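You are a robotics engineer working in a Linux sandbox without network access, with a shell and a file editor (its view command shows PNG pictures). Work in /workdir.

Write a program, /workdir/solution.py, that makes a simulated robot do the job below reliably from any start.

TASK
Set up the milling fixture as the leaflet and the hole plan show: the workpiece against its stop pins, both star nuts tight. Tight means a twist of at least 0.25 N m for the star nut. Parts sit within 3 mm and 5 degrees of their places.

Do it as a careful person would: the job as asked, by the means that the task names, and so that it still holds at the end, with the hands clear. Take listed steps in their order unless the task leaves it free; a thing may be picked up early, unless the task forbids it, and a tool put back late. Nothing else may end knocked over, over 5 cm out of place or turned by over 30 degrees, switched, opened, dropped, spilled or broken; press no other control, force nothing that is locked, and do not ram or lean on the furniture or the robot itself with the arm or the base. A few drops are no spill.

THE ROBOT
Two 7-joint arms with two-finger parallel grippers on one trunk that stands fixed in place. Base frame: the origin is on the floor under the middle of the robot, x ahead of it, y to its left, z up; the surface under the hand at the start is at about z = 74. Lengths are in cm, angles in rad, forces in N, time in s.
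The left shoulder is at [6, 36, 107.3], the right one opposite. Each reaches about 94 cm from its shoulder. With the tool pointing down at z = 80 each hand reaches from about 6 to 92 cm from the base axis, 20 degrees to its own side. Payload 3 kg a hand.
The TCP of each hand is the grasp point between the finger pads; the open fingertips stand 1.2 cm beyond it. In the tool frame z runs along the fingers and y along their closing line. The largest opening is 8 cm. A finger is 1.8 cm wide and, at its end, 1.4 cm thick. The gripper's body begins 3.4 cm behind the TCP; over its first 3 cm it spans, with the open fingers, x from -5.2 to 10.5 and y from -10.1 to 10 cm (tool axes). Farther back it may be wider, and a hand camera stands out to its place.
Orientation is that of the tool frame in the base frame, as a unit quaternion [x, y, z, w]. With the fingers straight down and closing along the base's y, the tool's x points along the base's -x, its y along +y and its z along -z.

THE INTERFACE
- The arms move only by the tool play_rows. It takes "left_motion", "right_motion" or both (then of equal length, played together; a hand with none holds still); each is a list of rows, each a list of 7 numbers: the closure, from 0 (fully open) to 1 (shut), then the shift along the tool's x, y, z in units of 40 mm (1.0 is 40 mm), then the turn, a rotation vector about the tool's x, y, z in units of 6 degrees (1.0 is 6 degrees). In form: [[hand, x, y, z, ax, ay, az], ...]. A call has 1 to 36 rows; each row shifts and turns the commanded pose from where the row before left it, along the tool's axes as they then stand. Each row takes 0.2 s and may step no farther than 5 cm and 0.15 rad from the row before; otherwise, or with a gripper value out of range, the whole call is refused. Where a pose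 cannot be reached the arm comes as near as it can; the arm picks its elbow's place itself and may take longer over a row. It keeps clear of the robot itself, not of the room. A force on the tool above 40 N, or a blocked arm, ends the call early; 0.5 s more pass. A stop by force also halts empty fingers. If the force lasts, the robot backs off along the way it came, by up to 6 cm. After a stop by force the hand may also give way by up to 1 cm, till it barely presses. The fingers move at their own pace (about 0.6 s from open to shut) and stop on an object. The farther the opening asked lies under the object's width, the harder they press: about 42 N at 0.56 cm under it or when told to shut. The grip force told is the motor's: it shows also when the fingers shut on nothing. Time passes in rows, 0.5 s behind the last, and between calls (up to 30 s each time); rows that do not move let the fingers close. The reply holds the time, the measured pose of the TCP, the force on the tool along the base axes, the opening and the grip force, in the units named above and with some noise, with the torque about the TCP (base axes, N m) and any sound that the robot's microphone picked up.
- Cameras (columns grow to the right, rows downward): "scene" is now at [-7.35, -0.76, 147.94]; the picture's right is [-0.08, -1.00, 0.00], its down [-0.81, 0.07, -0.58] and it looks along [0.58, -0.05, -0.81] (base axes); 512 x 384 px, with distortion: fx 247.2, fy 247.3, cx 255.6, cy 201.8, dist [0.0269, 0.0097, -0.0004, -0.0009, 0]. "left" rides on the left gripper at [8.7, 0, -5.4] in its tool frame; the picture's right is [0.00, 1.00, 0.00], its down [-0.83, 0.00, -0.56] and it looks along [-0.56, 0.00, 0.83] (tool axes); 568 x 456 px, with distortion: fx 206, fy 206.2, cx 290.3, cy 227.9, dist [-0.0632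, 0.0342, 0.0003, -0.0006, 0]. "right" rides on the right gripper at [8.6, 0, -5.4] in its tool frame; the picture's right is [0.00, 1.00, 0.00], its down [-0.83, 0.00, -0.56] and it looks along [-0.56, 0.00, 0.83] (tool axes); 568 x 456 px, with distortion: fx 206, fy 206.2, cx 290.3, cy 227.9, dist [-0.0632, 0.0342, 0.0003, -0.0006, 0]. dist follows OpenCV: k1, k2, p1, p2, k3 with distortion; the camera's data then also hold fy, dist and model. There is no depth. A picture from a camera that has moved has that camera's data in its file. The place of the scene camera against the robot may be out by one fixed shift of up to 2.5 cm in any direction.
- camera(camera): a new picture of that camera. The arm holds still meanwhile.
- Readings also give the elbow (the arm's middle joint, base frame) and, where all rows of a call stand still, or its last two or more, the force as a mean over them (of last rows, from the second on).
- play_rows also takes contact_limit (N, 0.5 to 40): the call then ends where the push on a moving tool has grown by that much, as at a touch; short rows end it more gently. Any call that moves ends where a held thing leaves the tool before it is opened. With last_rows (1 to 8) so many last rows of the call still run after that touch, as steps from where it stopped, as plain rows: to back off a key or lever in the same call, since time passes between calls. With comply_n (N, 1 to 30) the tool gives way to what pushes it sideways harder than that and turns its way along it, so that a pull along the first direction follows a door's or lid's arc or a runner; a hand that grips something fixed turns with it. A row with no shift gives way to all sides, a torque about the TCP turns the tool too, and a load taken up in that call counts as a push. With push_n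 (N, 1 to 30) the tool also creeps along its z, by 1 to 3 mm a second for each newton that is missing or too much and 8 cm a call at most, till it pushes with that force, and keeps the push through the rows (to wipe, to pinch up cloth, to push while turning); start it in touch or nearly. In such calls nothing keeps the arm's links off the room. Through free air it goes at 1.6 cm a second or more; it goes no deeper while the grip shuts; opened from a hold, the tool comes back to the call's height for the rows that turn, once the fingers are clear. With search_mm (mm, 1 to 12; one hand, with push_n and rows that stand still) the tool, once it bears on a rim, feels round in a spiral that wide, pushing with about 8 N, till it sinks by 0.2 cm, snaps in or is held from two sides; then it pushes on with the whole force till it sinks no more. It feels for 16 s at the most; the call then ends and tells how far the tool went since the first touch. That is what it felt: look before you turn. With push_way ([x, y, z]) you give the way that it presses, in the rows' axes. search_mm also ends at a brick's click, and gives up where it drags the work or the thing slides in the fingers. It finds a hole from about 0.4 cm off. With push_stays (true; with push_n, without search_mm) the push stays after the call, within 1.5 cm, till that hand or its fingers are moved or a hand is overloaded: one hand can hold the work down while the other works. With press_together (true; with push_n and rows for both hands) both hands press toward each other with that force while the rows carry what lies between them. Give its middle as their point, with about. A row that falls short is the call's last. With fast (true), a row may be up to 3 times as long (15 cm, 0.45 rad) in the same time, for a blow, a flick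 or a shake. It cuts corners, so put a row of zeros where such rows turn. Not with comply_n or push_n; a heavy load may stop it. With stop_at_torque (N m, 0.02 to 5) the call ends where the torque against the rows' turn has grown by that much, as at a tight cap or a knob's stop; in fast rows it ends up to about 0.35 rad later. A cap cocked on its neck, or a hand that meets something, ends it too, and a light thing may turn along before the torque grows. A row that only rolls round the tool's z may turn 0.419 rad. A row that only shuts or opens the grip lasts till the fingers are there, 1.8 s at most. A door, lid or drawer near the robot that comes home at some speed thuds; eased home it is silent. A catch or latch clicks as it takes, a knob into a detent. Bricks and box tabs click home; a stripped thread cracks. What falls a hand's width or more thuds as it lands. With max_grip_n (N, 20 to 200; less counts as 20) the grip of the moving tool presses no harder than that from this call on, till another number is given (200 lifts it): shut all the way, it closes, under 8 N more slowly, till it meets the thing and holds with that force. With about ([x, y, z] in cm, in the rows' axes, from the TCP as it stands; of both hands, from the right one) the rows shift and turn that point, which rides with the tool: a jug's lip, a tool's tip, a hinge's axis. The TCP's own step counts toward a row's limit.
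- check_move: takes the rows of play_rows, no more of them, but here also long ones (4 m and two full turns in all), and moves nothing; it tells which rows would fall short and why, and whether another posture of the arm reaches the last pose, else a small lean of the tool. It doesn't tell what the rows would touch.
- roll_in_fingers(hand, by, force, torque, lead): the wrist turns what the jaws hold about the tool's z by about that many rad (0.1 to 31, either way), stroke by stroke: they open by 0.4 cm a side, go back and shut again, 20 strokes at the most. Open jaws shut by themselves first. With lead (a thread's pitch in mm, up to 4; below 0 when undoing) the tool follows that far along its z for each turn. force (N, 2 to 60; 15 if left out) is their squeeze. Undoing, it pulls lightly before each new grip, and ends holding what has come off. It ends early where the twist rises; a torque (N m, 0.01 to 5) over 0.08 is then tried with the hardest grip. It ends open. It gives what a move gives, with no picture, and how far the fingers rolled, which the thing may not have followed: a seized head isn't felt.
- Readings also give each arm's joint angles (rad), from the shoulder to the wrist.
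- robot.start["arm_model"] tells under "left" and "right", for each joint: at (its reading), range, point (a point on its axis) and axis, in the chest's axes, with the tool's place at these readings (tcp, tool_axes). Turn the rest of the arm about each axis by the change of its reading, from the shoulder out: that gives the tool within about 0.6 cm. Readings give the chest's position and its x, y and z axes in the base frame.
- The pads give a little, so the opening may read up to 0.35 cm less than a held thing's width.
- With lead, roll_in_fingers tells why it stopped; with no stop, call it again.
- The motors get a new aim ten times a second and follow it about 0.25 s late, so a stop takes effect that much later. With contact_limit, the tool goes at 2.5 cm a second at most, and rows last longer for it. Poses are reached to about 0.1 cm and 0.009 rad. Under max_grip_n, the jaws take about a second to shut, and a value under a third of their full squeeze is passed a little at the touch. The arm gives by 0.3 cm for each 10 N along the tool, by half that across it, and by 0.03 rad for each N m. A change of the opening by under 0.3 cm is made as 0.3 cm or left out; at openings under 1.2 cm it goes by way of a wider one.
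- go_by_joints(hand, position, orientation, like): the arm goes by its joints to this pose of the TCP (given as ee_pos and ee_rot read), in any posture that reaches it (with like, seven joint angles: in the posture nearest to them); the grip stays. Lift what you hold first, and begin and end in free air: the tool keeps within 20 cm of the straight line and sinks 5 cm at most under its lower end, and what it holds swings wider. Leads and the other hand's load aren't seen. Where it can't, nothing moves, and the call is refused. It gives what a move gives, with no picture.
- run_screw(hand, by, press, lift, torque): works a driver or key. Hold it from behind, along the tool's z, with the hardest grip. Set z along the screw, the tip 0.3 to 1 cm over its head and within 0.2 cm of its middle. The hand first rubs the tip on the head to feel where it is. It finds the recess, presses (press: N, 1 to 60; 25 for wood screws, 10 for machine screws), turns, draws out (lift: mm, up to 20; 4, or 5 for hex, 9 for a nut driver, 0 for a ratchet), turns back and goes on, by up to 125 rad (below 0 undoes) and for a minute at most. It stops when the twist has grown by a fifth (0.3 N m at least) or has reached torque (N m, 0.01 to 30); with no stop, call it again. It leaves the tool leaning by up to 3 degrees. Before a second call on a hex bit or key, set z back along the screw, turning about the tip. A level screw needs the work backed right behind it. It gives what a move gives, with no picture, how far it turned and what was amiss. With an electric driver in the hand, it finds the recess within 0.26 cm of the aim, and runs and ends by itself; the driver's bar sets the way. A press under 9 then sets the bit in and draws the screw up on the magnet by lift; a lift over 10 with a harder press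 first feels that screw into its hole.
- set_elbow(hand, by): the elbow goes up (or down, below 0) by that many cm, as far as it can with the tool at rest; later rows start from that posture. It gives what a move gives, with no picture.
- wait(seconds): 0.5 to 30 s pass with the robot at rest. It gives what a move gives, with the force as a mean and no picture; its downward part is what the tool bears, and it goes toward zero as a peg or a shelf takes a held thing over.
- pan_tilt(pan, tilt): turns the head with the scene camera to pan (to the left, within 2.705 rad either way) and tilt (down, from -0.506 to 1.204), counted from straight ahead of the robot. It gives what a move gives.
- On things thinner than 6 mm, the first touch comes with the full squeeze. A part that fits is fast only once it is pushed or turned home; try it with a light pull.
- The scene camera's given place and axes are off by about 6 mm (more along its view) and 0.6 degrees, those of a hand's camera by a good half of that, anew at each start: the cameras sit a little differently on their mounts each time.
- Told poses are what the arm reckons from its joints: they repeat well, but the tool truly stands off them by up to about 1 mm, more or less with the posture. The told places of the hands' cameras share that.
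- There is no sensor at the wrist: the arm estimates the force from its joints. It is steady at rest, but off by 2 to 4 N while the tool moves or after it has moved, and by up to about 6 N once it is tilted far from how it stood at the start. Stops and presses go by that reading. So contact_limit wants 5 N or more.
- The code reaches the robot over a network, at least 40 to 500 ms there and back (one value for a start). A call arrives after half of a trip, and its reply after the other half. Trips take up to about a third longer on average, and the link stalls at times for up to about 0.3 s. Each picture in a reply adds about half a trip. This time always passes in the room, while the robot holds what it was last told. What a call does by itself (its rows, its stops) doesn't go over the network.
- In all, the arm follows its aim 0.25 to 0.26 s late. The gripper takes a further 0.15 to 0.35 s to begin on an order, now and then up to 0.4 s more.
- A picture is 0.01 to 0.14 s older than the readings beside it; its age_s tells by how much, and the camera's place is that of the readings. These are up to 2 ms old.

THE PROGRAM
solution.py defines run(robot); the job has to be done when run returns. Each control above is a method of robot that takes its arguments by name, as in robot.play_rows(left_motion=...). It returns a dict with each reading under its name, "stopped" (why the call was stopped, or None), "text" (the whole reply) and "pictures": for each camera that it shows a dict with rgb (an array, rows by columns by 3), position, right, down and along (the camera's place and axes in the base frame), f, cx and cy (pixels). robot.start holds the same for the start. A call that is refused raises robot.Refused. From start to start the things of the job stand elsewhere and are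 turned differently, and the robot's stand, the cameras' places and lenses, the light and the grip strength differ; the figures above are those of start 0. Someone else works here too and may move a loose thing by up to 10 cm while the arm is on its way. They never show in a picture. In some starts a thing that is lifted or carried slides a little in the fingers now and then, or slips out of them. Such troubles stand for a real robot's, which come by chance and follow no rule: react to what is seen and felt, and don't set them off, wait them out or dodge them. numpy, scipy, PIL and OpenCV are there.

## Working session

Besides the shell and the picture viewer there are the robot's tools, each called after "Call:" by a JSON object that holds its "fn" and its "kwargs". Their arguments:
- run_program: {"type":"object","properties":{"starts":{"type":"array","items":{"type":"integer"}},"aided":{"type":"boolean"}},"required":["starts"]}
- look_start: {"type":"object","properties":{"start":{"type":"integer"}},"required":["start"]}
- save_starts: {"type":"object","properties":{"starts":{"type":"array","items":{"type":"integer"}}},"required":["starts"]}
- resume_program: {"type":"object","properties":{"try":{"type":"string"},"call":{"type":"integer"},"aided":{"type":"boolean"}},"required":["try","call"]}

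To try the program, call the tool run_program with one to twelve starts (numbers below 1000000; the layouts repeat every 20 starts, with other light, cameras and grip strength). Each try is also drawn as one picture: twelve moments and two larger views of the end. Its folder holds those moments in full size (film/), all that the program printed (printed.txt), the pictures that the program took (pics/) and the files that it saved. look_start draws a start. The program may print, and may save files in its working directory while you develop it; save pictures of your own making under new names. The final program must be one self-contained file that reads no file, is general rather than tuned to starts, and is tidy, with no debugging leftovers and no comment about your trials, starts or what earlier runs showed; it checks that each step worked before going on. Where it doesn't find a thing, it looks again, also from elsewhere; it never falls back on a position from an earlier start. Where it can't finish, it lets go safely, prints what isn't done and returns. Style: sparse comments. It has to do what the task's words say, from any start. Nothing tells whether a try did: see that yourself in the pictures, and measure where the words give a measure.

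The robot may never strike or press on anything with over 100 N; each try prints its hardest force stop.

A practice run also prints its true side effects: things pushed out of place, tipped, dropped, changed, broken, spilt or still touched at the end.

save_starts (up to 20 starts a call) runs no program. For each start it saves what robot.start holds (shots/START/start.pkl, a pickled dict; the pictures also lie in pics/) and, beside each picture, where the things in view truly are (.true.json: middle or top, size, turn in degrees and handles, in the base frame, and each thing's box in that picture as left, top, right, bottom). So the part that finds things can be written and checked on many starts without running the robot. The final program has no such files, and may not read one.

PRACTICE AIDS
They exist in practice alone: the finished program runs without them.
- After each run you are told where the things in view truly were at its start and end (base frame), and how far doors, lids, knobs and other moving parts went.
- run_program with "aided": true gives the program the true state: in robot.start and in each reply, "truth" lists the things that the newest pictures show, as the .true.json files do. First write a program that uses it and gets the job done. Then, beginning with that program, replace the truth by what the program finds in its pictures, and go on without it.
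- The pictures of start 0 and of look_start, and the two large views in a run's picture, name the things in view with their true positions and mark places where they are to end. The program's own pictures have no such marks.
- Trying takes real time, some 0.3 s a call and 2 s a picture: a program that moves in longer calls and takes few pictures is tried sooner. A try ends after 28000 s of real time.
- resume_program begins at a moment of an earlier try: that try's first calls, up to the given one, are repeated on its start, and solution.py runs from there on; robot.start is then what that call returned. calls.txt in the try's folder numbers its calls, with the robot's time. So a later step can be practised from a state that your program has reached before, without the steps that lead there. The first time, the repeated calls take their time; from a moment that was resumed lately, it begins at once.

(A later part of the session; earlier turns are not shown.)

```bash
cd /workdir && cat src/c_parts.py src/c_search.py
```

```text
FAINT = 0.4  # weight of edges on bare steel, which mirrors its surroundings

# Spread allowed in a fit, along and about three axes.
FREE = (0.5, 0.5, 0.3, 0.15, 0.15, 0.2)
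FLAT = (0.5, 0.5, 0.03, 0.002, 0.002, 0.2)
GRIPPED = (0.3, 0.05, 0.3, 0.01, 0.15, 0.01)


def ring(r, lobes=0.0):
    a = np.linspace(0, 2 * math.pi, 36 if lobes else 12 + 4 * round(3 * r), endpoint=False)
    return (r + lobes * np.cos(6 * a))[:, None] * np.c_[np.cos(a), np.sin(a)]


def mirrored(half, step):
    """Evenly spaced points round a polygon, given its corners on one side of the x axis."""
    points = np.array(half + [(x, -y) for x, y in half[::-1]] + half[:1], float)
    run = np.r_[0, np.cumsum(norm(np.diff(points, axis=0)))]
    s = np.linspace(0, run[-1], round(run[-1] / step), endpoint=False)
    return np.c_[np.interp(s, run, points[:, 0]), np.interp(s, run, points[:, 1])]


def lifted(xy, z):
    return np.c_[xy, np.full(len(xy), z)]


def outward(outline):
    along = unit(np.roll(outline, -1, 0) - np.roll(outline, 1, 0))
    return lifted(along[:, ::-1] * [1, -1], 0.0)


class Shape:
    """A stack of prisms (outline, bottom, top, colour) about z, with bores (radius, x, height, facing) and a ball."""

    def __init__(self, name, prisms, bores=(), ball=None, bevel=0.0, period=0.0):
        self.name, self.prisms, self.ball, self.period = name, prisms, ball, period
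        self.height = sum(ball) if ball else prisms[-1][2]
        outline, self.grip_low, self.grip_high, self.colour = max(prisms, key=lambda q: norm(q[0]).max())
        self.radius, self.width = norm(outline).max(), np.ptp(outline[:, 1])
        self.centre = UP * (self.grip_low + self.grip_high) / 2
        rims, skin = [], []
        for outline, z0, z1, colour in prisms:
            side = outward(outline)
            inner = np.vstack([outline[::2] - 0.22 * side[::2, :2], 0.6 * outline[1::3]])
            inner = [p for p in inner if all(norm(p - [x, 0]) > r + 0.15 for r, x, _, _ in bores)]
            for z, way in ((z0, -1), (z1, 1)):
                rims.append(np.c_[lifted(outline, z), side, lifted(0 * outline, way), side, np.full(len(side), 1.0 if colour else FAINT)])
                skin += [(*p, z, 0, 0, way, colour) for p in inner]
            skin += [(*p, z0 + (z1 - z0) * s, *n, colour) for s in (0.25, 0.75) for p, n in zip(outline[::2], side[::2])]
        for r, x, z, way in bores:
            face = lifted(0 * ring(r), way)
            rims.append(np.c_[lifted(ring(r) + [x, 0], z), face, face, outward(ring(r)), np.full(len(face), 0.7)])
        rims = np.vstack(rims)
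        rims = rims[~self.contains(rims[:, :3] + 0.05 * rims[:, 6:9], -0.05)]
        self.rim, self.rim_side, self.rim_face, across = np.hsplit(rims[:, :-1], 4)
        self.rim_weight = rims[:, -1]
        self.rim_along = np.cross(UP, across)
        self.rim_bevel = bevel * (self.rim_face[:, 2:] > self.rim_side[:, 2:])
        self.skin, self.skin_out = np.hsplit(np.array([q[:6] for q in skin]), 2)
        self.skin_colour = np.array([q[6] for q in skin])
        self.cloud = np.vstack([self.rim, self.skin, UP * self.height])

    def contains(self, P, margin=0.04):
        a, r, z = np.arctan2(P[..., 1], P[..., 0]), np.hypot(P[..., 0], P[..., 1]), P[..., 2]
        inside = norm(P - UP * self.ball[0]) < self.ball[1] - margin if self.ball else np.zeros(r.shape, bool)
        for outline, z0, z1, _ in self.prisms:
            reach = np.interp(a, np.arctan2(outline[:, 1], outline[:, 0]), norm(outline), period=2 * math.pi)
            inside |= (z > z0 + 0.01) & (z < z1 - 0.01) & (r < reach - margin)
        return inside

    def shows(self, P, eye):
        steps = np.array([0.2, 0.5, 0.9, 1.4, 2.0, 2.8, 4.0])[:, None, None]
        return ~self.contains(P + steps * unit(eye - P)).any(0)

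    def edges(self, eye):
        """Points, directions and weights of the edges seen from eye."""
        side, face = (((eye - self.rim) * n).sum(1) for n in (self.rim_side, self.rim_face))
        rim = self.rim - self.rim_bevel * np.where((side + face > 0)[:, None], self.rim_face, self.rim_side)
        rows = [np.c_[rim, self.rim_along, self.rim_weight * np.where(side * face < 0, 1.0, 0.6)][(side > 0) | (face > 0)]]
        for outline, z0, z1, colour in self.prisms:
            facing = ((eye[:2] - outline) * outward(outline)[:, :2]).sum(1)
            for i in np.flatnonzero(facing * np.roll(facing, 1) < 0):
                xy = outline[i if abs(facing[i]) < abs(facing[i - 1]) else i - 1]
                rows += [[*xy, z, *UP, 1.0 if colour else FAINT] for z in np.arange(z0 + 0.2, z1 - 0.1, 0.3)]
        if self.ball:
            toward = unit(eye - UP * self.ball[0])
            spokes = lifted(ring(1.0), 0.0) @ rot(swing(UP, toward)).T
            rows.append(np.c_[UP * self.ball[0] + self.ball[1] * spokes, np.cross(toward, spokes), np.full(len(spokes), FAINT)])
        rows = np.vstack(rows)
        rows = rows[self.shows(rows[:, :3], eye)]
        return rows[:, :3], rows[:, 3:6], rows[:, 6]


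def pin(name, r, top, colour, *more, **options):
    return Shape(name, [(ring(0.46), 0.0, SHANK, ""), (ring(r), SHANK, top, colour), *more], bevel=0.12, **options)


PAD = pin("rest pad", 0.88, 2.7, "black")
STOP = pin("stop pin", 1.04, 3.9, "silver")
HEEL = pin("heel post", 1.08, 4.5, "gold")
SETTER = pin("tool setter", 1.35, 4.8, "orange", (ring(0.9), 4.8, 5.4, "silver"))
BALL = pin("datum ball", 1.0, 2.7, "green", (ring(0.35), 2.7, 3.5, ""), ball=(4.2, 0.75))
WASHER = Shape("washer", [(ring(1.28), 0.0, 0.8, "silver")], [(0.53, 0, 0.8, 1), (0.53, 0, 0.0, -1)], bevel=0.07)
NUT = Shape("star nut", [(ring(0.85), 0.0, 0.9, ""), (ring(1.78, 0.24), 0.9, 2.2, "red")], [(0.53, 0, 2.2, 1)], period=math.pi / 3)
CLAMP = Shape("strap clamp", [(mirrored([(4.2, 1.4), (-2.1, 1.4), (-3.6, 0.65)], 0.45), 0.0, 1.2, "black")],
              [(0.53, 0, 1.2, 1), (0.53, 0, 0.0, -1)], period=2 * math.pi)
WORK = Shape("workpiece", [(mirrored([(7.9, 2.8), (-7.9, 2.8)], 0.7), 0.0, 1.8, "silver"),
                           (mirrored([(4.7, 2.4), (4.3, 2.8), (-4.3, 2.8), (-4.7, 2.4)], 0.7), 1.8, 3.4, "silver")],
             [(1.6, 0, 3.4, 1), (0.45, 3.4, 3.4, 1), (0.45, -3.4, 3.4, 1)], period=math.pi)
PINS = (PAD, STOP, HEEL, SETTER, BALL)


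class Part:
    """A shape at a pose; what lies under floor is hidden."""

    def __init__(self, shape, p, R, floor=0.0):
        self.shape, self.p, self.R, self.floor = shape, np.array(p, float), R, floor
        self.score, self.resting, self.views = 0.0, False, []

    def moved(self, by=0.0, turn=np.eye(3)):
        """A copy, shifted and turned about its centre."""
        return Part(self.shape, self.centre + by - turn @ self.R @ self.shape.centre, turn @ self.R, self.floor)

    def out_of(self, p, R):
        """The part in the room, if its pose is given in this frame."""
        return Part(self.shape, p + R @ self.p, R @ self.R)

    def within(self, p, R):
        return Part(self.shape, (self.p - p) @ R, R.T @ self.R)

    @property
    def centre(self):
        return self.p + self.R @ self.shape.centre

    @property
    def cloud(self):
        return self.p + self.shape.cloud @ self.R.T

    @property
    def core(self):
        return self.centre + 0.7 * (self.cloud - self.centre)

    @property
    def tilt(self):
        return math.acos(np.clip(self.R[2, 2], -1, 1))

    def edges(self, view):
        """Edge points in the room, their pixels, their normals in the picture and their weights."""
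        points, along, weight = self.shape.edges((view.p - self.p) @ self.R)
        P = self.p + points @ self.R.T
        uv = view.project(P)
        run = view.project(P + 0.05 * along @ self.R.T) - uv
        keep = view.sees(uv) & (P[:, 2] > self.floor - 0.1)
        weight = weight * np.minimum(norm(run) * norm(P - view.p) / (0.05 * view.focal[0]), 1)
        return P[keep], uv[keep], unit(run[keep])[:, ::-1] * [1, -1], weight[keep]

    def face(self, eye):
        """Points of the skin whose colour can be told from eye, and their colours."""
        shape, eye = self.shape, (eye - self.p) @ self.R
        facing = (unit(eye - shape.skin) * shape.skin_out).sum(1) > 0.3
        mirror = (shape.skin_colour == "silver") & (shape.skin_out @ self.R[2] < 0.5)
        keep = facing & ~mirror & (shape.skin_colour != "") & shape.shows(shape.skin, eye)
        return self.p + shape.skin[keep] @ self.R.T, shape.skin_colour[keep]

    def measure(self, view, reach):
        """Offsets of the picture's edges from the part's, their strength, and their change with the pose."""
        P, uv, normal, weight = self.edges(view)
        scale = view.scale(self.centre)
        s = np.linspace(-1, 1, 21) * max(reach * scale, 1.5)
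        line = uv[:, None] + s[:, None] * normal[:, None]
        a, b = sample(view.rgb, line + 0.7 * normal[:, None]), sample(view.rgb, line - 0.7 * normal[:, None])
        slope = norm(a - b)
        crest = (slope[:, 1:-1] >= slope[:, :-2]) & (slope[:, 1:-1] >= slope[:, 2:])
        rows, k = np.arange(len(P)), 1 + (slope[:, 1:-1] * crest * np.exp(-(s[1:-1] / s[-1]) ** 2)).argmax(1)
        before, peak, after = slope[rows, k - 1], slope[rows, k], slope[rows, k + 1]
        offset = s[k] + (s[1] - s[0]) * np.clip((after - before) / np.maximum(4 * peak - 2 * before - 2 * after, 1e-3), -1, 1)
        strength = np.clip(norm(np.log(a[rows, k] / b[rows, k])) / 0.15 - 0.3, 0, 1) * crest.any(1)
        if reach <= 0.2:
            gap = (uv + offset[:, None] * normal)[:, None] - uv
            nearer = np.abs((gap * normal).sum(-1)) < np.abs(offset)[:, None] - 0.5
            strength[(nearer & (norm(gap) < 0.25 * scale) & (np.abs(normal @ normal.T) > 0.85)).any(1)] = 0
        J = np.stack([((view.project(P + 0.01 * e) - uv) * normal).sum(1) / 0.01 for e in np.eye(3)], 1)
        slack = 0.4 + 0.035 * scale
        return offset / slack, strength, weight, np.hstack([J, np.cross(P - self.centre, J)]) / slack

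    def fit(self, views, freedom, axes=np.eye(3), reach=0.35):
        """Draws the part onto its edges; freedom is the spread allowed along and about the axes."""
        basis = np.kron(np.eye(2), axes) * freedom
        moved = np.zeros(6)
        for span, soft in ((reach, 3.0), (0.7 * reach, 2.0), (0.2, 1.2), (0.15, 0.8), (0.15, 0.8)):
            offset, strength, weight, J = (np.concatenate(q) for q in zip(*(self.measure(view, span) for view in views)))
            J, step = J @ basis, np.zeros(6)
            for _ in range(3):
                w = 0.5 * strength * weight / (1 + ((offset - J @ step) / soft) ** 2)
                step = np.linalg.solve((J.T * w) @ J + np.eye(6), (J.T * w) @ offset - moved)
            moved += step
            shift, turn = np.split(basis @ step, 2)
            centre, self.R = self.centre + shift, rot(turn) @ self.R
            self.p = centre - self.R @ self.shape.centre
        self.score, self.views = self.judge(views), views
        return self

    def judge(self, views):
        """How well the part matches the pictures where it is, from 0 to 1."""
        edge = weights = match = count = 0.0
        for view in views:
            offset, strength, weight, _ = self.measure(view, 0.15)
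            edge, weights = edge + (strength * np.exp(-offset ** 2 / 2)) @ weight, weights + weight.sum()
            P, colours = self.face(view.p)
            uv = view.project(P)
            seen = view.sees(uv)
            match += sum(view.match(uv[seen & (colours == c)], c).sum() for c in set(colours))
            count += seen.sum()
        return edge / (weights + 3) * match / (count + 1)

    def shown_in(self, views):
        """The nearest few views that have the part well in the picture."""
        good = [v for v in views if v.sees(v.project(self.centre)) and unit(self.centre - v.p) @ v.R[:, 2] > 0.55]
        return sorted(good, key=lambda v: norm(self.centre - v.p))[:5]

    def overlaps(self, other):
        if norm(self.centre - other.centre) > 12:
            return False
        return any(a.shape.contains((b.core - a.p) @ a.R).mean() > 0.15 for a, b in ((self, other), (other, self)))


CELL = 0.25
SURE = 0.27
STANDING, LYING, UPENDED = 0.0, math.pi / 2, math.pi


class Overhead:
    """The pictures laid onto level planes of a region: colour shares and edge directions."""

    def __init__(self, views, low, high):
        self.views, self.low, self.high, self.layers = views, np.array(low, float), np.array(high, float), {}

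    def layer(self, z, colour):
        key = round(z / 0.3), colour
        if key not in self.layers:
            spots = lattice(self.low, self.high, CELL, key[0] * 0.3)
            total, weights = np.zeros(spots.shape[:2] + (4,), np.float32), np.zeros(spots.shape[:2] + (1,), np.float32)
            for view in self.views:
                near = np.abs(spots[:, 0, 0] - view.p[0]) < 40, np.abs(spots[0, :, 1] - view.p[1]) < 40
                if min(n.sum() for n in near) < 3:
                    continue
                part = np.ix_(*near)
                uv = view.project(spots[part])
                weight = (view.sees(uv) * unit(view.p - spots[part])[..., 2] ** 4)[..., None]
                gx, gy = np.gradient(np.log(sample(view.rgb, uv)), axis=(0, 1))
                xx, yy, xy = (gx * gx).sum(-1), (gy * gy).sum(-1), (gx * gy).sum(-1)
                edges = np.stack([xx, yy, xy], -1) / (xx + yy + 0.01)[..., None]
                total[part] += weight * np.dstack([view.match(uv, colour), edges])
                weights[part] += weight
            self.layers[key] = total / (weights + 0.02), weights[..., 0]
        return self.layers[key]

    def candidates(self, shape, tilt, floor, allowed, count):
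        """The likeliest places of a shape that rests at this tilt on this level."""
        period = 2 * math.pi if tilt == LYING else shape.period
        turns = np.linspace(0, period, max(1, round(period * max(shape.radius, 1.6) / 0.5)), endpoint=False)
        scores, parts = [], []
        for turn in turns:
            part = Part(shape, np.zeros(3), rz(turn) @ ry(tilt))
            part.p = -part.centre * [1, 1, 0] + UP * (floor - part.cloud[:, 2].min())
            eye = part.centre + [0.01, 0.02, 300]
            face, colours = part.face(eye)
            face = face[colours == shape.colour]
            z = part.centre[2] if tilt == LYING else np.median(face[:, 2])
            points, along, _ = shape.edges((eye - part.p) @ part.R)
            points, along = part.p + points @ part.R.T, along @ part.R.T
            level = (np.abs(points[:, 2] - z) < 0.75) & (np.abs(along[:, 2]) < 0.7)
            nx, ny = unit(along[level, 1::-1] * [1, -1]).T
            layer = self.layer(z, shape.colour)[0]
            edge = sum(correlate(layer[..., i + 1], points[level], w) for i, w in enumerate((nx * nx, ny * ny, 2 * nx * ny)))
            scores.append(edge * correlate(layer[..., 0], face, np.ones(len(face))))
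            parts.append(part)
        best, turn = np.max(scores, 0), np.argmax(scores, 0)
        peaks = np.argwhere((best == ndimage.maximum_filter(best, 7)) & (best > 0.1))
        peaks = [k for k in sorted(peaks, key=lambda k: -best[tuple(k)]) if allowed(self.low + k * CELL)]
        return [Part(shape, parts[turn[i, j]].p + [*(self.low + [i * CELL, j * CELL]), 0], parts[turn[i, j]].R, floor) for i, j in peaks[:count]]


def correlate(layer, points, weights):
    """Mean of a layer over a weighted pattern of points, for each cell as the pattern's origin."""
    cells = np.round(points[:, :2] / CELL).astype(int)
    half = np.abs(cells).max()
    kernel = np.zeros((2 * half + 1, 2 * half + 1), np.float32)
    np.add.at(kernel, tuple((cells + half).T), weights / len(points))
    return cv2.filter2D(np.ascontiguousarray(layer), -1, kernel, borderType=cv2.BORDER_CONSTANT)


def tilts(shape):
    return (STANDING, LYING, UPENDED) if shape in PINS[:3] + (NUT,) else (STANDING, LYING) if shape in PINS else (STANDING,)
```

```bash
cd /workdir && cat src/d_bench.py src/e_arm.py
```

```text
class Bench:
    """What is known of the table: the plate, the pin stand, the boards behind and the parts."""

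    def __init__(self, middle, yaw):
        self.middle, self.R = middle, rz(yaw)
        self.table = middle[2] - PLATE_THICK
        self.low, self.high = np.array([middle[0] - 30, -80.0]), np.array([middle[0] + 32, 68.0])
        self.blocks = [(middle, self.R, PLATE_HALF)]
        self.walls = np.zeros((0, 3))
        self.loose, self.placed = [], []

    def hole(self, name, height=0.0):
        return self.middle + self.R @ GRID["ABCDE".index(name[0]) * 9 + int(name[1]) - 1] + UP * height

    def over(self, P, block, margin=0.0):
        top, R, half = block
        return (np.abs((P[..., :2] - top[:2]) @ R[:2, :2]) < half + margin).all(-1)

    def support(self, p):
        return max([self.table] + [block[0][2] for block in self.blocks if self.over(p, block, -0.2)])

    def on_top(self, p):
        return self.top[tuple(np.clip((p[:2] - self.low) / CELL, 0, np.array(self.top.shape) - 1).astype(int))]

    def obstacles(self, but=None):
        """Points on everything that stands above the table."""
        clouds = [top + lattice(-half, half + 0.01, 0.5).reshape(-1, 3) @ R.T for top, R, half in self.blocks]
        clouds += [self.hole(name, z) + lifted(ring(0.4)[::2], 0.0) for name in STUDS for z in np.arange(0, STUD_TOP + 0.1, 1)]
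        return np.vstack(clouds + [part.cloud for part in self.loose + self.placed if part is not but])

    def drift(self, view):
        """Where this picture shows the plate, against where it is taken to be."""
        k, uv = hole_centres(view, self.middle, self.R, 0.3)
        if len(k) < 4:
            return np.zeros(3)
        holes = self.middle + GRID[k] @ self.R.T
        return least_squares(lambda d: np.r_[(view.project(holes + d) - uv).ravel(), d * [2, 2, 6]], np.zeros(3), loss="cauchy", f_scale=0.7).x

    def map_room(self, views):
        """Finds the table's free top, the pin stand and what stands behind."""
        overhead, spots = Overhead(views, self.low, self.high), lattice(self.low, self.high, CELL, self.table)
        (wood, weights), white = overhead.layer(self.table, "wood"), overhead.layer(self.table, "silver")[0][..., 0]
        blue = ndimage.binary_opening(overhead.layer(self.table + STAND_THICK, "blue")[0][..., 0] > 0.5, iterations=2)
        labels, count = ndimage.label(blue & (spots[..., 0] < self.middle[0] + 12))
        self.blocks = self.blocks[:1]
        if count:
            largest = labels == 1 + np.bincount(labels.ravel())[1:].argmax()
            middle, size, angle = cv2.minAreaRect(spots[largest][:, :2].astype(np.float32))
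            self.blocks.append((np.array([*middle, self.table + STAND_THICK]), rz(math.radians(angle)), np.array(size) / 2))
        other = (wood[..., 0] < 0.35) & ~np.any([self.over(spots, block, 1.5) for block in self.blocks], 0)
        outside = ndimage.maximum_filter(ndimage.minimum_filter(other, 33), 33)
        self.top = ~ndimage.binary_dilation(outside, iterations=8, mask=other)
        back, walls = spots[:, 0, 0] > self.middle[0] + 5, [np.zeros((0, 3))]
        for j in range(0, spots.shape[1], 3):
            behind = np.flatnonzero(back & ~self.top[:, j] & (weights[:, j] > 0))
            if len(behind) and self.top[behind[0] - 1, j]:
                leaning = white[behind[0]:behind[0] + 12, j].mean() > 0.4
                walls.append(spots[behind[0], j] + np.outer(np.arange(27 if leaning else 33), [0.55 * leaning, 0, 1]))
        self.walls = np.vstack(walls)

    def settle(self, part, views):
        """Fits a part freely, then as resting squarely on its support if the pictures agree."""
        views = part.shown_in(views)
        if not views:
            return part.moved()
        free = part.moved().fit(views, FREE)
        axis, square = free.R[:, 2], round(free.tilt / LYING) * LYING
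        rest = free.moved(turn=rot(swing(axis, UP * math.cos(square) + unit(axis * [1, 1, 0]) * math.sin(square))))
        base = self.support(rest.centre)
        drops = np.array([base, base - SHANK] if base > self.table and part.shape in PINS else [base]) - rest.cloud[:, 2].min()
        drop = drops[np.abs(drops).argmin()]
        if abs(drop) < 0.5 and abs(free.tilt - square) < 0.2:
            rest = rest.moved(UP * drop)
            rest.floor, rest.resting = base, True
            if rest.fit(views, FLAT, reach=0.25).score > 0.87 * free.score:
                return rest
        return free

    def track(self, part, views):
        """The part as these fresh views show it, or None if it is no longer there."""
        again = part.moved().fit(views, FLAT) if part.resting else part.moved().fit(part.views[:3] + views, FREE)
        again.resting = part.resting
        if again.judge(views[-1:]) > 0.7 * SURE and norm(again.centre - part.centre) < 0.6:
            return again

    def search(self, views, wanted, low, high, levels):
        """Parts of the wanted shapes in a region, at rest in any way on these levels."""
        overhead, found = Overhead(views, np.maximum(low, self.low), np.minimum(high, self.high)), []
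        for shape, count in wanted.items():
            for level, tilt in levels(shape):
                def allowed(xy):
                    taken = any(norm(xy - part.centre[:2]) < 0.7 for part in self.placed if part.shape is shape)
                    return self.on_top(xy) and not taken and level > self.support(xy) - SHANK - 0.3

                for guess in overhead.candidates(shape, tilt, level, allowed, count + 2):
                    part = self.settle(guess, views)
                    if part.score > SURE and norm(part.centre - guess.centre) < 1.2:
                        found.append(part)
        return found

    def update(self, views, wanted, low, high):
        """Renews the loose parts in a region; True if none is missing then."""
        def usual(shape):
            return [(self.table, tilt) for tilt in tilts(shape)] + [(self.table + 0.6, STANDING)] * (shape in PINS)

        def raised(shape):
            return [(self.middle[2] + z, tilt) for z in (-1.0, -0.1, 1.2, 3.0, 4.4) for tilt in tilts(shape)]

        def missing():
            return {s: n for s, n in wanted.items() if sum(part.shape is s and part.score > 1.3 * SURE for part in self.loose) < n}

        def merge():
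            self.loose = []
            for part in sorted(found, key=lambda q: -q.score * q.shape.radius ** 0.2):
                if sum(q.shape is part.shape for q in self.loose) < wanted.get(part.shape, 0) and not any(map(part.overlaps, self.loose + self.placed)):
                    self.loose.append(part)

        found = [part for part in self.loose if len(part.shown_in(views)) < 2 or (part.p[:2] < low + 2).any() or (part.p[:2] > high - 2).any()]
        found += self.search(views, wanted, low, high, usual)
        merge()
        for top, _, half in self.blocks:
            near = np.maximum(low, top[:2] - norm(half)), np.minimum(high, top[:2] + norm(half))
            if missing() and (near[1] - near[0] > 4).all():
                found += self.search(views, missing(), *near, raised)
                merge()
        return len(self.loose) == sum(wanted.values())

    def free_spots(self, count):
        """Open places on the table, best those between the arms."""
        inland = ndimage.distance_transform_edt(self.top)[::8, ::8] * CELL
        spots = lattice(self.low, self.high, CELL, self.table)[::8, ::8][inland > 4]
        room = cKDTree(np.vstack([self.obstacles(), self.walls])[:, :2]).query(spots[:, :2])[0]
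        merit = np.minimum(room, 6.5) - 0.06 * norm(spots[:, :2] - [42, 0])
        chosen = []
        for spot in spots[np.argsort(-merit)]:
            if len(chosen) < count and all(norm(spot - other) > 5 for other in chosen):
                chosen.append(spot)
        return chosen


class Trouble(Exception):
    """A step went wrong and has to be taken up again."""


class Link:
    """The robot with its latest readings."""

    def __init__(self, robot):
        self.robot, self.last = robot, robot.start

    def call(self, name, **arguments):
        try:
            self.last = getattr(self.robot, name)(**arguments)
        except self.robot.Refused as refusal:
            raise Trouble(f"{name} was refused: {refusal}") from None
        return self.last


class Arm:
    """One arm: its readings, its commanded pose, its moves and what it holds."""

    def __init__(self, link, side):
        self.link, self.side = link, side
        self.sign = 1 if side == "left" else -1
        model = link.robot.start["arm_model"][side]
        self.shoulder = np.array(link.last["chest position"]) + model["point"][0]
        self.roll_range = model["range"][6]
        self.mount, self.bias, self.wood = np.zeros(6), np.zeros(3), np.zeros(3)
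        self.closure, self.parked = 0.0, False
        self.held = self.held_width = self.held_look = None
        self.resync()

    def read(self, name):
        return self.link.last[f"{self.side}_{name}"]

    @property
    def p(self):
        return self.read("ee_pos") + self.bias

    @property
    def R(self):
        return Rotation.from_quat(self.read("ee_rot")).as_matrix()

    def resync(self):
        self.aim_p, self.aim_R = self.p, self.R

    def posture(self, p, R):
        """Shoulder to wrist distance, wrist bend and wrist roll of the elbow-up posture."""
        z = R[:, 2]
        out = p - 20.7 * z - self.shoulder
        fore = unit(out * [1, 1, 0])
        for _ in range(4):
            n = unit(fore - z * (fore @ z))
            wrist = out - 8.8 * n
            d = norm(wrist)
            e = wrist / d
            drop = math.acos(np.clip((d * d + 39.28 ** 2 - 32.66 ** 2) / (2 * d * 39.28), -1, 1)) + 0.21
            fore = e * math.cos(drop) - unit(UP - e * e[2]) * math.sin(drop)
        roll = self.sign * math.atan2(-n @ R[:, 1], -n @ R[:, 0])
        middle = sum(self.roll_range) / 2
        return d, math.acos(np.clip(fore @ z, -1, 1)), middle + wrap(roll - middle)

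    def slack(self, p, R):
        """How comfortably a pose is reached; below zero it is not."""
        d, bend, roll = self.posture(p, R)
        across = (self.sign * p[1] + 30) / 10
        return min((70.3 - d) / 10, (d - 24) / 10, across, bend - 0.25, roll - self.roll_range[0] - 0.2, self.roll_range[1] - roll - 0.2)

    def nearest(self, p, R):
        """The place, drawn towards the shoulder until it is in easy reach."""
        p = np.array(p, float)
        for _ in range(40):
            if self.posture(p, R)[0] > 67:
                p += unit((self.shoulder - p) * [1, 1, 0])
        return p

    def path(self, stops, step=4.0):
        """Poses on the straight ways through these stops, turning the way round that the wrist allows."""
        poses, p0, R0, roll = [], self.aim_p, self.aim_R, self.read("joint angles")[6]
        for p1, R1 in stops:
            tip = swing(R0[:, 2], R1[:, 2])
            twist = heading(R0.T @ rot(tip).T @ R1)

            def leg(turn, n):
                return [(p0 + (p1 - p0) * s, rot(tip * s) @ R0 @ rz(turn * s)) for s in np.arange(1, n + 1) / n]

            rolls = np.unwrap([self.posture(*pose)[2] for pose in [(p0, R0)] + leg(twist, 5)])
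            roll += rolls[-1] - rolls[0]
            laps = round((sum(self.roll_range) / 2 - roll) / (2 * math.pi)) if abs(twist) > 0.25 else 0
            twist, roll = twist - self.sign * laps * 2 * math.pi, roll + laps * 2 * math.pi
            if norm(p1 - p0) > 0.005 or math.hypot(twist, norm(tip)) > 0.0005:
                poses += leg(twist, math.ceil(max(norm(p1 - p0) / step, math.hypot(twist, norm(tip)) / 0.135)))
                p0, R0 = poses[-1]
        return poses

    def play(self, poses, **options):
        """Runs the commanded pose through these poses; False if the move was stopped or fell short."""
        self.parked = False
        for i in range(0, len(poses), 36):
            rows, start = [], self.aim_p
            for p, R in poses[i:i + 36]:
                shift, turn = (p - self.aim_p) @ self.aim_R / 4, rotvec(self.aim_R.T @ R) / math.radians(6)
                rows.append([float(v) for v in (self.closure, *shift, *turn)])
                self.aim_p, self.aim_R = p, R
            reply = self.link.call("play_rows", **{self.side + "_motion": rows}, **options)
            short = any("out of reach" in key for key in reply)
            if short or set(options) - {"contact_limit"}:
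                self.resync()
            elif reply["stopped"]:
                way = unit(self.aim_p - start)
                self.aim_p = self.aim_p + way * ((self.p - self.aim_p) @ way)
                if norm(self.aim_p - self.p) > 0.25 or norm(rotvec(self.aim_R.T @ self.R)) > 0.02:
                    self.resync()
            elif not options:
                self.aim_p = self.aim_p + 0.3 * (self.p - self.aim_p)
                self.aim_R = self.aim_R @ rot(0.3 * rotvec(self.aim_R.T @ self.R))
            self.check_hold()
            if short or reply["stopped"]:
                return False
        return True

    def check_hold(self):
        if self.held and self.read("width") < 0.5 * self.held_width:
            name, self.held = self.held.shape.name, None
            raise Trouble(f"the {name} slipped out")

    def move(self, *stops):
        if not self.play(self.path(stops)) and norm(self.p - stops[-1][0]) > 1.0:
            raise Trouble(f"the {self.side} arm did not get through")

    def shift(self, by):
        self.move((self.aim_p + by, self.aim_R))

    def feel(self, p, R=None, limit=7.0, step=0.4):
        """A slow move that ends at a touch; True if it touched."""
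        return not self.play(self.path([(p, self.aim_R if R is None else R)], step), contact_limit=limit)

    def trim(self, p, tolerance=0.05):
        """Works off the joints' friction error in free air."""
        for _ in range(3):
            error = p - self.p
            if not tolerance < norm(error * [1, 1, 0.5]) < 0.6 or self.feel(self.aim_p + 0.7 * error):
                return

    def stay(self, rows=1, **options):
        return self.play([(self.aim_p, self.aim_R)] * rows, **options)

    def set_gap(self, width):
        self.closure = float(np.clip(1 - width / 8, 0, 1))

    def open_to(self, width):
        self.held = None
        self.set_gap(width)
        self.stay()

    def look(self):
        picture = self.link.robot.camera(camera=self.side)["pictures"][self.side]
        view = View({**picture, "position": picture["position"] + self.bias}, self.mount)
        view.wood = self.wood
        view.mask_hand(self.p, self.R, self.read("width"))
        return view

    def shut_on(self, part, width):
        """Grips a part and notes how it sits and looks in the fingers."""
        self.open_to(0.0)
        if abs(self.read("width") - width) > 0.45:
            raise Trouble(f"the fingers missed the {part.shape.name}")
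        held = part.within(self.p, self.R)
        across = held.R[:, 1] * np.sign(held.R[1, 1]) if part.shape.period else unit(UP[[0, 2, 1]] - held.R[:, 2] * held.R[1, 2])
        square = rot(swing(across, UP[[0, 2, 1]])) if across[1] > 0.95 else np.eye(3)
        self.held, self.held_width = held.moved(-held.centre * [0, 1, 0], square), self.read("width")
        self.held_look = self.seen_held(self.look(), self.held)

    def seen_held(self, view, guess):
        seen = guess.out_of(self.p, self.R).fit([view], GRIPPED, self.R)
        result = seen.within(self.p, self.R)
        result.score = seen.score
        return result

    def follow_slide(self, view):
        """Corrects the held part's place if it has slid in the fingers."""
        before = self.held_look
        now = self.seen_held(view, before)
        if now.score < 0.8 * before.score:
            guesses = [before.moved([x, 0, z], ry(a)) for x in (-0.5, 0, 0.5) for z in (-0.4, 0, 0.4, 0.8) for a in (-0.5, -0.25, 0, 0.25, 0.5)]
            now = max([now] + [self.seen_held(view, guess) for guess in guesses], key=lambda q: q.score)
        slide, turn = (now.centre - before.centre) * [1, 0, 1], rotvec(now.R @ before.R.T)[1]
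        if now.score > max(0.7 * before.score, SURE) and (norm(slide) > 0.18 or abs(turn) > 0.06):
            self.held, self.held_look = self.held.moved(slide, ry(turn)), now
```

```bash
cd /workdir && cat src/f_plan.py src/g_job.py
```

```text
ROOMY = 0.15


def hand_blocks(gap):
    """Low and high corners of the gripper's blocks in the tool frame, for its half with y above zero."""
    w = gap / 2
    return np.array([
        [(-0.9, w, -0.6), (0.9, w + 1.5, TIP)],
        [(-1.0, w, -1.4), (1.0, w + 2.1, -0.6)],
        [(-1.1, w, -3.4), (1.1, w + 2.7, -1.4)],
        [(-1.8, 0, -10), (1.8, 10.1, -3.4)],
        [(-5.2, 0, -10), (0, 1.9, -4.3)],
        [(0, 0, -10), (10.5, 2.5, -4.7)],
        [(-5.5, 0, -25), (5.5, 5.5, -8.5)]])


def hand_points(p, R, gap):
    steps = np.linspace(0, 1, 5)
    cube = np.stack(np.meshgrid(steps, steps, steps), -1).reshape(-1, 3)
    half = np.vstack([low + cube * (high - low) for low, high in hand_blocks(gap)])
    return p + np.vstack([half, half * [1, -1, 1]]) @ R.T


def clearance(p, R, gap, points, table):
    """Distance from the gripper to the nearest point; what the fingertips stay above does not count for them."""
    points = points[norm(points - p - 4 * UP) < 17]
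    q = (points - p) @ R
    q[:, 1] = np.abs(q[:, 1])
    nearest = 3.0
    for i, (low, high) in enumerate(hand_blocks(gap)):
        bottom = p[2] + (corners(low, high) @ (R[2] * [1, np.sign(-R[2, 1]), 1])).min()
        near = q[points[:, 2] > bottom - 0.08] if i == 0 else q
        distances = norm(np.maximum(np.maximum(low - near, near - high), 0))
        nearest = min(nearest, distances.min(initial=3.0), bottom - table + (3.0 if i == 0 and bottom > table + 0.04 else 0))
    return nearest


class Grip:
    """A way to hold a shape: its pose in the tool frame, the width between the pads and a cost."""

    def __init__(self, shape, p, R, width, cost, upright=True):
        self.held = Part(shape, np.zeros(3), np.eye(3)).within(np.array(p, float), R)
        self.width, self.cost, self.upright = width, cost, upright


def upright_grips(shape):
    low = max(shape.grip_low + (0.17 if shape is WASHER else 0.25), shape.grip_high - 1.7) + 0.1 * (shape is WORK)
    heights = [(low, 0.0)] + [(low + 0.7, 0.1)] * (shape.grip_high - low > 1.6)
    leans = (0.0, 0.25, -0.2, 0.45) if shape in PINS else (0.0, 0.2, -0.15) if shape in (CLAMP, WASHER) else (0.0,)
    return [Grip(shape, (0, 0, z + TIP * math.cos(lean) + 0.9 * abs(math.sin(lean))), tool_frame(yaw, lean), shape.width, cost + abs(lean))
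            for z, cost in heights for lean in leans for yaw in ((0.0, math.pi) if shape is CLAMP else (0.0,))]


def stem_grips(shape):
    """Grips on the shank or hub of a part that has fallen over, leaving its head free for the other hand."""
    if shape not in PINS + (NUT,):
        return []
    width, deep = np.ptp(shape.prisms[0][0][:, 1]), shape.radius - 0.2
    grips = [Grip(shape, (0, 0, shape.grip_low - 0.25 - TIP), np.eye(3), width, 0.0, False)]
    for way in (-1, 1):
        for lean in (0.0, 0.3):
            R = ry(way * (LYING + lean)) @ DOWN
            z = shape.grip_low - 0.3 - (corners((-0.9, 0, -0.5), (0.9, 0, TIP)) @ R[2]).max()
            grips.append(Grip(shape, (way * (TIP + 0.9 * math.sin(lean) - min(deep, 0.8)), 0, z), R, width, 0.1 * (way > 0) + lean, False))
    return grips


def tool_for(part, held):
    """The tool's pose that has a held part where this part is."""
    R = part.R @ held.R.T
    return part.p - R @ held.p, R


def spins(part, period):
    """The part in all turns about its own axis that come to the same."""
    R = part.R if period else rz(math.atan2(part.R[1, 2], part.R[0, 2]) if part.tilt > 0.03 else 0.0) @ ry(part.tilt)
    period = period or math.pi / 12
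    return [Part(part.shape, part.p, R @ rz(a), part.floor) for a in np.arange(0, 2 * math.pi - 0.01, period)]


def best_pose(arm, parts, held, width, points, table):
    """Of these turns of a part, the one where the hand has most room: its merit, the part and the room."""
    best = (-1.0, None, 0.0)
    points = points[norm(points - parts[0].centre) < 22]
    for part in parts:
        p, R = tool_for(part, held)
        if R[2, 2] > -0.8 or abs(R[2, 1]) > 0.3:
            continue
        slack = min(arm.slack(p, R), arm.slack(p + 8 * UP, R))
        if slack > 0:
            room = clearance(p, R, width + 0.7, points, table)
            strain = 0.4 * max(0.5 - slack, 0) + 0.008 * max(5 - arm.sign * p[1], 0) + 0.02 * norm(rotvec(arm.R.T @ R)) + 0.5 * abs(R[2, 1])
            merit = (min(room, 0.9) + 0.05 * room) * (1 - strain)
            best = max(best, (merit, part, room), key=lambda q: q[0])
    return best


HOLE_PLAN = (
    (PAD, ("C3", "B5", "C7"), -SHANK),
    (STOP, ("B2", "D3", "D7"), -SHANK),
    (WORK, ("C5",), 1.2),
    (HEEL, ("C1", "C9"), -SHANK),
    (CLAMP, STUDS, 3.0),
    (WASHER, STUDS, 4.2),
    (NUT, STUDS, 5.0),
    (SETTER, ("A8",), -SHANK),
    (BALL, ("E1",), -SHANK),
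)
WORK_MIDDLE = (-0.05, -0.85, 0.0)
TORQUE = 0.45
LEAD = 1.25


class Job:
    def __init__(self, robot):
        self.link = Link(robot)
        self.arms = [Arm(self.link, side) for side in ("right", "left")]
        self.todo = [(shape, hole, seat) for shape, holes, seat in HOLE_PLAN for hole in holes]
        self.bench = None

    def other(self, arm):
        return self.arms[arm is self.arms[0]]

    def wanted(self):
        shapes = [shape for shape, _, _ in self.todo]
        return {shape: shapes.count(shape) for shape in shapes}

    def goal(self, shape, hole, seat):
        bench = self.bench
        p = bench.hole(hole, seat) + bench.R @ WORK_MIDDLE * (shape is WORK)
        return Part(shape, p, bench.R @ rz(math.pi * (hole == STUDS[0])), bench.middle[2])

    def solids(self, but=None):
        return np.vstack([self.bench.obstacles(but), self.bench.walls])

    # Moving about

    def travel(self, arm, p, R, above=0.0):
        """Up, across over everything and down to a place, or to that much above it if that is higher."""
        bench, start = self.bench, arm.aim_p
        points = bench.obstacles()
        line = start[:2] + np.linspace(0, 1, 12)[:, None] * (p - start)[:2]
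        highest = points[cKDTree(line).query(points[:, :2])[0] < 13, 2].max(initial=bench.table + 3)
        hang = max([TIP + 0.4] + [-(arm.held.cloud @ turn[2]).min() for turn in (arm.aim_R, R) if arm.held])
        level = max(highest + hang + 1.2, p[2] + above)
        end = np.array([p[0], p[1], level if above else p[2]])
        first, last = (np.array([q[0], q[1], max(level, q[2])]) for q in (start, end))
        routes = []
        for back in (0, 4, 9):
            detour = [(first - [back, 0, 0], arm.aim_R), (last - [back, 0, 0], R)]
            stops = [(first, arm.aim_R)] + detour + [(last, R), (end, R)]
            room = min(clearance(*pose, 8.0, bench.walls, 0.0) for pose in arm.path(detour) + detour)
            routes.append((min(room, 1.5), -back, stops))
            if room > 1.5:
                break
        arm.move(*max(routes, key=lambda q: q[:2])[2])

    def park(self, arm):
        if not arm.parked:
            place = np.array([30, arm.sign * 52, arm.shoulder[2] - 6])
            if self.bench:
                self.travel(arm, place, DOWN)
            else:
                arm.move((place, DOWN))
            arm.parked = True

    def look_at(self, arm, target, yaw, lean, distance):
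        """A picture of a place, from as near this side and distance as the arm can get."""
        R = tool_frame(yaw, lean)
        p = arm.nearest(target - R @ [8.65 - 0.39 * distance, 0, 0.92 * distance - 5.4], R)
        while clearance(p, R, 8.0, self.bench.walls, 0.0) < 2.0:
            p[0] -= 1
        arm.set_gap(8.0)
        self.travel(arm, p, R)
        return arm.look()

    def look_round(self, arm, target, distance):
        self.park(self.other(arm))
        ahead = math.atan2(*(target - arm.shoulder)[1::-1])
        sides = ((1.4, 0.3), (0.0, 0.6), (-0.7, 0.0), (-1.9, 0.3))
        return [self.look_at(arm, target, ahead + arm.sign * turn, lean, distance) for turn, lean in sides]

    def sweep(self, arm, spots, distance):
        self.park(self.other(arm))
        middle = self.bench.middle
        return [self.look_at(arm, np.array([middle[0] + x, middle[1] + arm.sign * y, self.bench.table]), 0.0, 0.3, distance) for x, y in spots]

    # Finding things

    def find_plate(self):
        picture, height = self.link.last["pictures"]["scene"], 74 + PLATE_THICK
        for pan, tilt in ((0.0, 0.95), (0.3, 0.8), (-0.3, 0.8), (0.0, 1.15), (0.0, 0.6)):
            grid = find_grid(View(picture), height)
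            if grid:
                return grid
            for arm in self.arms:
                self.park(arm)
            self.link.call("pan_tilt", pan=pan, tilt=tilt)
            picture = self.link.robot.camera(camera="scene")["pictures"]["scene"]
        raise Trouble("the grid plate was not found")

    def get_bearings(self):
        """Calibrates each hand's camera on the plate and surveys the table."""
        self.bench = Bench(*self.find_plate())
        found = []
        for arm in self.arms:
            views = []
            for distance in (24, 28, 21):
                views += self.look_round(arm, self.bench.middle, distance)
                views += self.sweep(arm, ((-13, 10), (6, 20), (-13, 30), (6, 40), (-10, 48)), distance + 6)
                result = calibrate(views, self.bench.middle, heading(self.bench.R))
                if result:
                    break
            else:
                raise Trouble(f"the {arm.side} camera could not be set against the plate")
            arm.mount, arm.wood = result[0], wood_tone(views, self.bench.table)
            found.append((views, *result[1:]))
        middle = (found[0][1] + found[1][1]) / 2
        self.bench = Bench(middle, found[0][2] + wrap(found[1][2] - found[0][2]) / 2)
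        for arm, (views, own, _) in zip(self.arms, found):
            arm.bias = middle - own
            arm.aim_p = arm.aim_p + arm.bias
            for view in views:
                view.p, view.wood = view.p + arm.bias, arm.wood
        views = found[0][0] + found[1][0]
        self.bench.map_room(views)
        self.bench.update(views, self.wanted(), self.bench.low, self.bench.high)

    def survey(self, distance):
        spots = [(x, y) for i, y in enumerate(range(3, 60, 13)) for x in (-15, 8)[::1 - 2 * (i % 2)]]
        views = [view for arm in sorted(self.arms, key=lambda a: a.parked) for view in self.sweep(arm, spots, distance)]
        self.bench.map_room(views)
        return self.bench.update(views, self.wanted(), self.bench.low, self.bench.high)

    def hunt(self, arm, place):
        """Looks for what has gone astray: round this place first, then on the whole table."""
        place = np.array([place[0], place[1], self.bench.support(place)])
        if not self.bench.update(self.look_round(arm, place, 23), self.wanted(), place[:2] - 17, place[:2] + 17):
            self.survey(25)

    # Taking things up

    def placing(self, arm, goal, held, width):
        turns = spins(goal, 0.0 if goal.shape is NUT else goal.shape.period)
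        return best_pose(arm, turns, held, width, self.solids(), self.bench.table)

    def choose(self, goal):
        """The arm, part and grip that serve this goal best."""
        shape, options, places = goal.shape, [], {}
        grips = upright_grips(shape) + stem_grips(shape)
        for part in (q for q in self.bench.loose if q.shape is shape):
            points, turns = self.solids(part), spins(part, shape.period)
            for arm in self.arms:
                for grip in grips:
                    merit, turned, room = best_pose(arm, turns, grip.held, max(grip.width, 1.4), points, self.bench.table)
                    if merit < ROOMY:
                        continue
                    if grip.upright and (arm, grip) not in places:
                        places[arm, grip] = self.placing(arm, goal, grip.held, grip.width)[0]
                    place = places.get((arm, grip), 0.0)
                    worth = min(merit, place) + 0.2 * (merit + place) if place > ROOMY else merit - 3
                    options.append((worth - grip.cost - 0.15 * arm.parked + 0.3 * part.score, arm, part, grip, turned, room))
        return max(options, key=lambda q: q[0])[1:] if options else None

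    def pick(self, arm, part, grip, turned, room):
        bench, spin = self.bench, part.R.T @ turned.R
        gap = min(max(grip.width, 1.4) + 0.7 + 2 * np.clip(room - 0.4, 0, 0.6), 8.0)

        def aim(views):
            seen = bench.track(part, views)
            if not seen:
                raise Trouble(f"the {part.shape.name} is not where it was")
            R = seen.R @ spin if part.shape.period else rot(swing(turned.R[:, 2], seen.R[:, 2])) @ turned.R
            seen = Part(part.shape, seen.p, R)
            return (seen, *tool_for(seen, grip.held))

        self.park(self.other(arm))
        arm.set_gap(8.0)
        self.travel(arm, *tool_for(turned, grip.held), above=8.0)
        views = [arm.look()]
        seen, p, R = aim(views)
        lift = unit(UP - R[:, 1] * R[2, 1]) * (max(seen.cloud[:, 2].max() - p[2], 0) + TIP + 0.8)
        arm.set_gap(gap)
        arm.move((p + lift + 2 * UP, R))
        if arm.feel(p + lift, R):
            raise Trouble("the hand met something on its way down")
        arm.trim(p + lift, 0.08)
        if arm.feel(arm.aim_p - lift) and norm(arm.p - p) > 0.35:
            raise Trouble(f"the fingers met something beside the {part.shape.name}")
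        seen, p, R = aim(views + [arm.look()])
        if norm((p - arm.p)[:2]) > 0.15 or arm.link.last["stopped"]:
            arm.feel(arm.aim_p + [*(p - arm.p)[:2], 0.1 * bool(arm.link.last["stopped"])])
        arm.shut_on(seen, grip.width)
        bench.loose.remove(part)
        if part.cloud[:, 2].min() < bench.support(part.centre) - 0.5:
            arm.shift(seen.R[:, 2] * (SHANK + 0.3))

    def hand_over(self, giver):
        """Passes a part held by its stem to the other hand, which takes its head."""
        taker, shape, options = self.other(giver), giver.held.shape, []
        grip = upright_grips(shape)[0]
        place = np.array([min(self.bench.middle[0] - 8, 45), 0.0, self.bench.table + 21])
        for turned in spins(giver.held, shape.period):
            p, R = tool_for(turned, grip.held)
            room = clearance(p, R, grip.width + 1.6, hand_points(np.zeros(3), np.eye(3), giver.held_width), -100.0)
            body = clearance(p, R, grip.width + 1.6, hand_points(np.zeros(3), np.eye(3), giver.held_width)[np.tile(np.arange(875) >= 375, 2)], -100.0)
            lean = math.acos(np.clip(R[2, 2], -1, 1)) / 2
            pointing = np.array([0, -giver.sign * math.sin(lean), -math.cos(lean)])
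            for twist in np.arange(0, 2 * math.pi, math.pi / 12):
                frame = rot(swing(-UP, pointing)) @ tool_frame(twist)
                origin = place - frame @ turned.centre
                slack = min(giver.slack(origin, frame), taker.slack(origin + frame @ p, frame @ R), 0.5)
                facing = (frame @ R)[:, 2] @ (pointing * [1, -1, 1])
                options.append((min(body, 2.0) + 2 * min(room, 0.2) + 3 * slack + 10 * facing, turned.R, origin, frame))
        _, turn, origin, frame = max(options, key=lambda q: q[0])
        self.travel(giver, origin, giver.aim_R)
        giver.move((origin, frame))
        axis = giver.held.R[:, 2]
        giver.follow_slide(giver.look())
        part = Part(shape, giver.held.p, rot(swing(axis, giver.held.R[:, 2])) @ turn).out_of(giver.p, giver.R)
        p, R = tool_for(part, grip.held)
        back = -R[:, 2] * (shape.height - 1.5 + 2.0)
        taker.set_gap(8.0)
        taker.move((p + 4 * back + 3 * UP, R), (p + back, R))
        seen = part.moved().fit([taker.look()], (0.15, 0.15, 0.15, 0.05, 0.05, 0.05))
        part = seen if seen.score > SURE else part
        p, R = tool_for(part, grip.held)
        taker.set_gap(grip.width + 1.6)
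        taker.move((p + back, R))
        taker.trim(p + back, 0.08)
        if taker.feel(taker.aim_p - back) and norm(taker.p - p) > 0.5:
            raise Trouble("the hands could not meet")
        giver.check_hold()
        taker.shut_on(part, grip.width)
        giver.open_to(grip.width + 1.5)
        giver.shift(-giver.aim_R[:, 2] * 12)
        taker.held_look = taker.seen_held(taker.look(), taker.held)
        giver.move((giver.aim_p + [0, 6 * giver.sign, 3], tool_frame(-giver.sign * math.pi / 2)))
        self.park(giver)
        taker.move((taker.aim_p, rot(swing(taker.aim_R[:, 2], -UP)) @ taker.aim_R))
        return taker

    # Putting things down

    def lower(self, arm, goal, entry, guided):
        """Brings the held part to its goal; it has to find its hole or stud from entry cm above that."""
        self.travel(arm, *tool_for(goal, arm.held), above=entry + 2.5)
        for attempt in range(3):
            view = arm.look()
            arm.follow_slide(view)
            drift = self.bench.drift(view) * guided
            p, R = tool_for(goal, arm.held)
            over = p + UP * (entry + 0.5)
            if arm.feel(over + drift, R):
                raise Trouble("the hand met something on its way down")
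            if guided:
                view = arm.look()
                arm.follow_slide(view)
                drift = (drift + 3 * self.bench.drift(view)) / 4
                p, R = tool_for(goal, arm.held)
                over = p + UP * (entry + 0.5)
                arm.feel(over + drift, R)
                arm.trim(over + drift)

            def gap():
                return arm.held.out_of(arm.p, arm.R).p[2] - goal.p[2] - drift[2]

            arm.feel(arm.aim_p - UP * (gap() + 0.5), step=0.25)
            if gap() > 0.4 and entry:
                arm.stay(2, push_n=8.0, search_mm=3.5, push_way=(-arm.R[2]).tolist())
            if gap() < 0.4:
                return
            arm.shift(UP * (entry + 2.5 - gap()))
        raise Trouble(f"the {goal.shape.name} did not go home")

    def let_go(self, arm, room):
        arm.open_to(min(arm.held_width + 0.8 + 2 * np.clip(room - 0.4, 0, 0.4), 8.0))
        arm.shift(UP * 6)

    def set_down(self, arm, goal=None):
        """Stands the held part on a free spot, from where one of the arms can take it to its goal."""
        shape, table, points, options = arm.held.shape, self.bench.table, self.solids(), []
        grip_places = [(a, g) for a in self.arms for g in upright_grips(shape)[:2] if goal and self.placing(a, goal, g.held, g.width)[0] > ROOMY]
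        upright = arm.held.R[2, 2] < -0.7
        for spot in self.bench.free_spots(8):
            for yaw in np.arange(0, 2 * math.pi, math.pi / 4):
                part = Part(shape, spot, rz(yaw) if upright else tool_frame(yaw) @ arm.held.R, table)
                part.p += spot - [*part.centre[:2], part.cloud[:, 2].min()]
                if cKDTree(points[:, :2]).query(part.cloud[:, :2])[0].min() > 1.5:
                    merit, _, room = best_pose(arm, [part], arm.held, arm.held_width, points, table)
                    turns = spins(part, shape.period)[::1 if shape.period else 4]
                    onward = max([0.0] + [best_pose(a, turns, g.held, g.width, points, table)[0] for a, g in grip_places if merit > ROOMY])
                    options.append((merit + 2 * onward, part, room))
        merit, part, room = max(options, key=lambda q: q[0], default=(0.0, None, 0.0))
        if merit < ROOMY:
            raise Trouble(f"there is no room to put the {shape.name} down")
        self.lower(arm, part, 0.0, False)
        arm.shift(UP * 0.05)
        self.let_go(arm, room)
        part.resting, part.score = True, 2 * SURE
        self.bench.loose.append(part)

    def seat_workpiece(self, arm, goal):
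        """Slides the workpiece up to its stop pins, then squares it with one finger."""
        along, back = self.bench.R[:, 0], self.bench.R[:, 1]
        self.lower(arm, goal.moved(0.35 * (along - back)), 0.0, True)
        arm.feel(arm.aim_p + 0.1 * UP)
        arm.feel(arm.aim_p + 0.7 * back, step=0.1)
        arm.feel(arm.aim_p - 0.1 * back)
        arm.feel(arm.aim_p - 0.8 * along, step=0.1)
        arm.feel(arm.aim_p - 0.3 * UP, step=0.1)
        arm.open_to(arm.held_width + 1.4)
        arm.feel(arm.aim_p + 1.4 * back, limit=11.0, step=0.1)
        arm.shift(-0.7 * back)
        arm.shift(UP * 6)

    def run_down(self, arm, goal):
        """Starts the star nut on its stud and turns it until it is tight."""
        self.lower(arm, goal.moved(UP * (STUD_TOP - 5.0)), 0.0, True)
        hang = arm.p[2] - arm.held.out_of(arm.p, arm.R).p[2]
        arm.held = None
        for _ in range(8):
            reply = self.link.call("roll_in_fingers", hand=arm.side, by=25.0, torque=TORQUE, lead=LEAD)
            arm.resync()
            if "torque asked" in (reply["stopped"] or ""):
                break
        else:
            raise Trouble("the star nut did not get tight")
        arm.open_to(6.0)
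        arm.shift(UP * 6)

    def deliver(self, arm, goal):
        """True once the held part is at its goal."""
        merit, turned, room = self.placing(arm, goal, arm.held, arm.held_width)
        if merit < 0.5 * ROOMY:
            self.set_down(arm, goal)
            return False
        if goal.shape is WORK:
            self.seat_workpiece(arm, turned)
        elif goal.shape is NUT:
            self.run_down(arm, turned)
        else:
            self.lower(arm, turned, SHANK if goal.shape in PINS else self.bench.middle[2] + STUD_TOP - goal.p[2], True)
            self.let_go(arm, room)
        arm.open_to(8.0)
        view = arm.look()
        self.checked = turned.moved(self.bench.drift(view)).fit([view], FLAT)
        return True

    def recover(self, arm, goal):
        place = arm.p
        if arm.held:
            self.set_down(arm, goal)
        else:
            arm.open_to(min(max(arm.read("width") + 1.0, 3.0), 8.0))
            self.hunt(arm, place)

    def install(self, goal):
        for attempt in range(10):
            choice = self.choose(goal)
            if not choice:
                self.survey(22 + 3 * (attempt % 3))
                continue
            arm, grip = choice[0], choice[2]
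            try:
                self.pick(*choice)
                if not grip.upright:
                    arm = self.hand_over(arm)
                if self.deliver(arm, goal):
                    return
            except Trouble as trouble:
                print(f"{trouble}; trying again")
                self.recover(next((a for a in self.arms if a.held), arm), goal)
        raise Trouble(f"the {goal.shape.name} could not be put in")

    def work(self):
        self.get_bearings()
        while self.todo:
            goal = self.goal(*self.todo[0])
            self.install(goal)
            self.bench.placed.append(goal)
            self.todo.pop(0)


def run(robot):
    job = Job(robot)
    try:
        job.work()
    except Trouble as trouble:
        print(f"Stopped: {trouble}. Not done: " + ", ".join(f"{shape.name} {hole}" for shape, hole, _ in job.todo))
    for arm in job.arms:
        job.park(arm)
```

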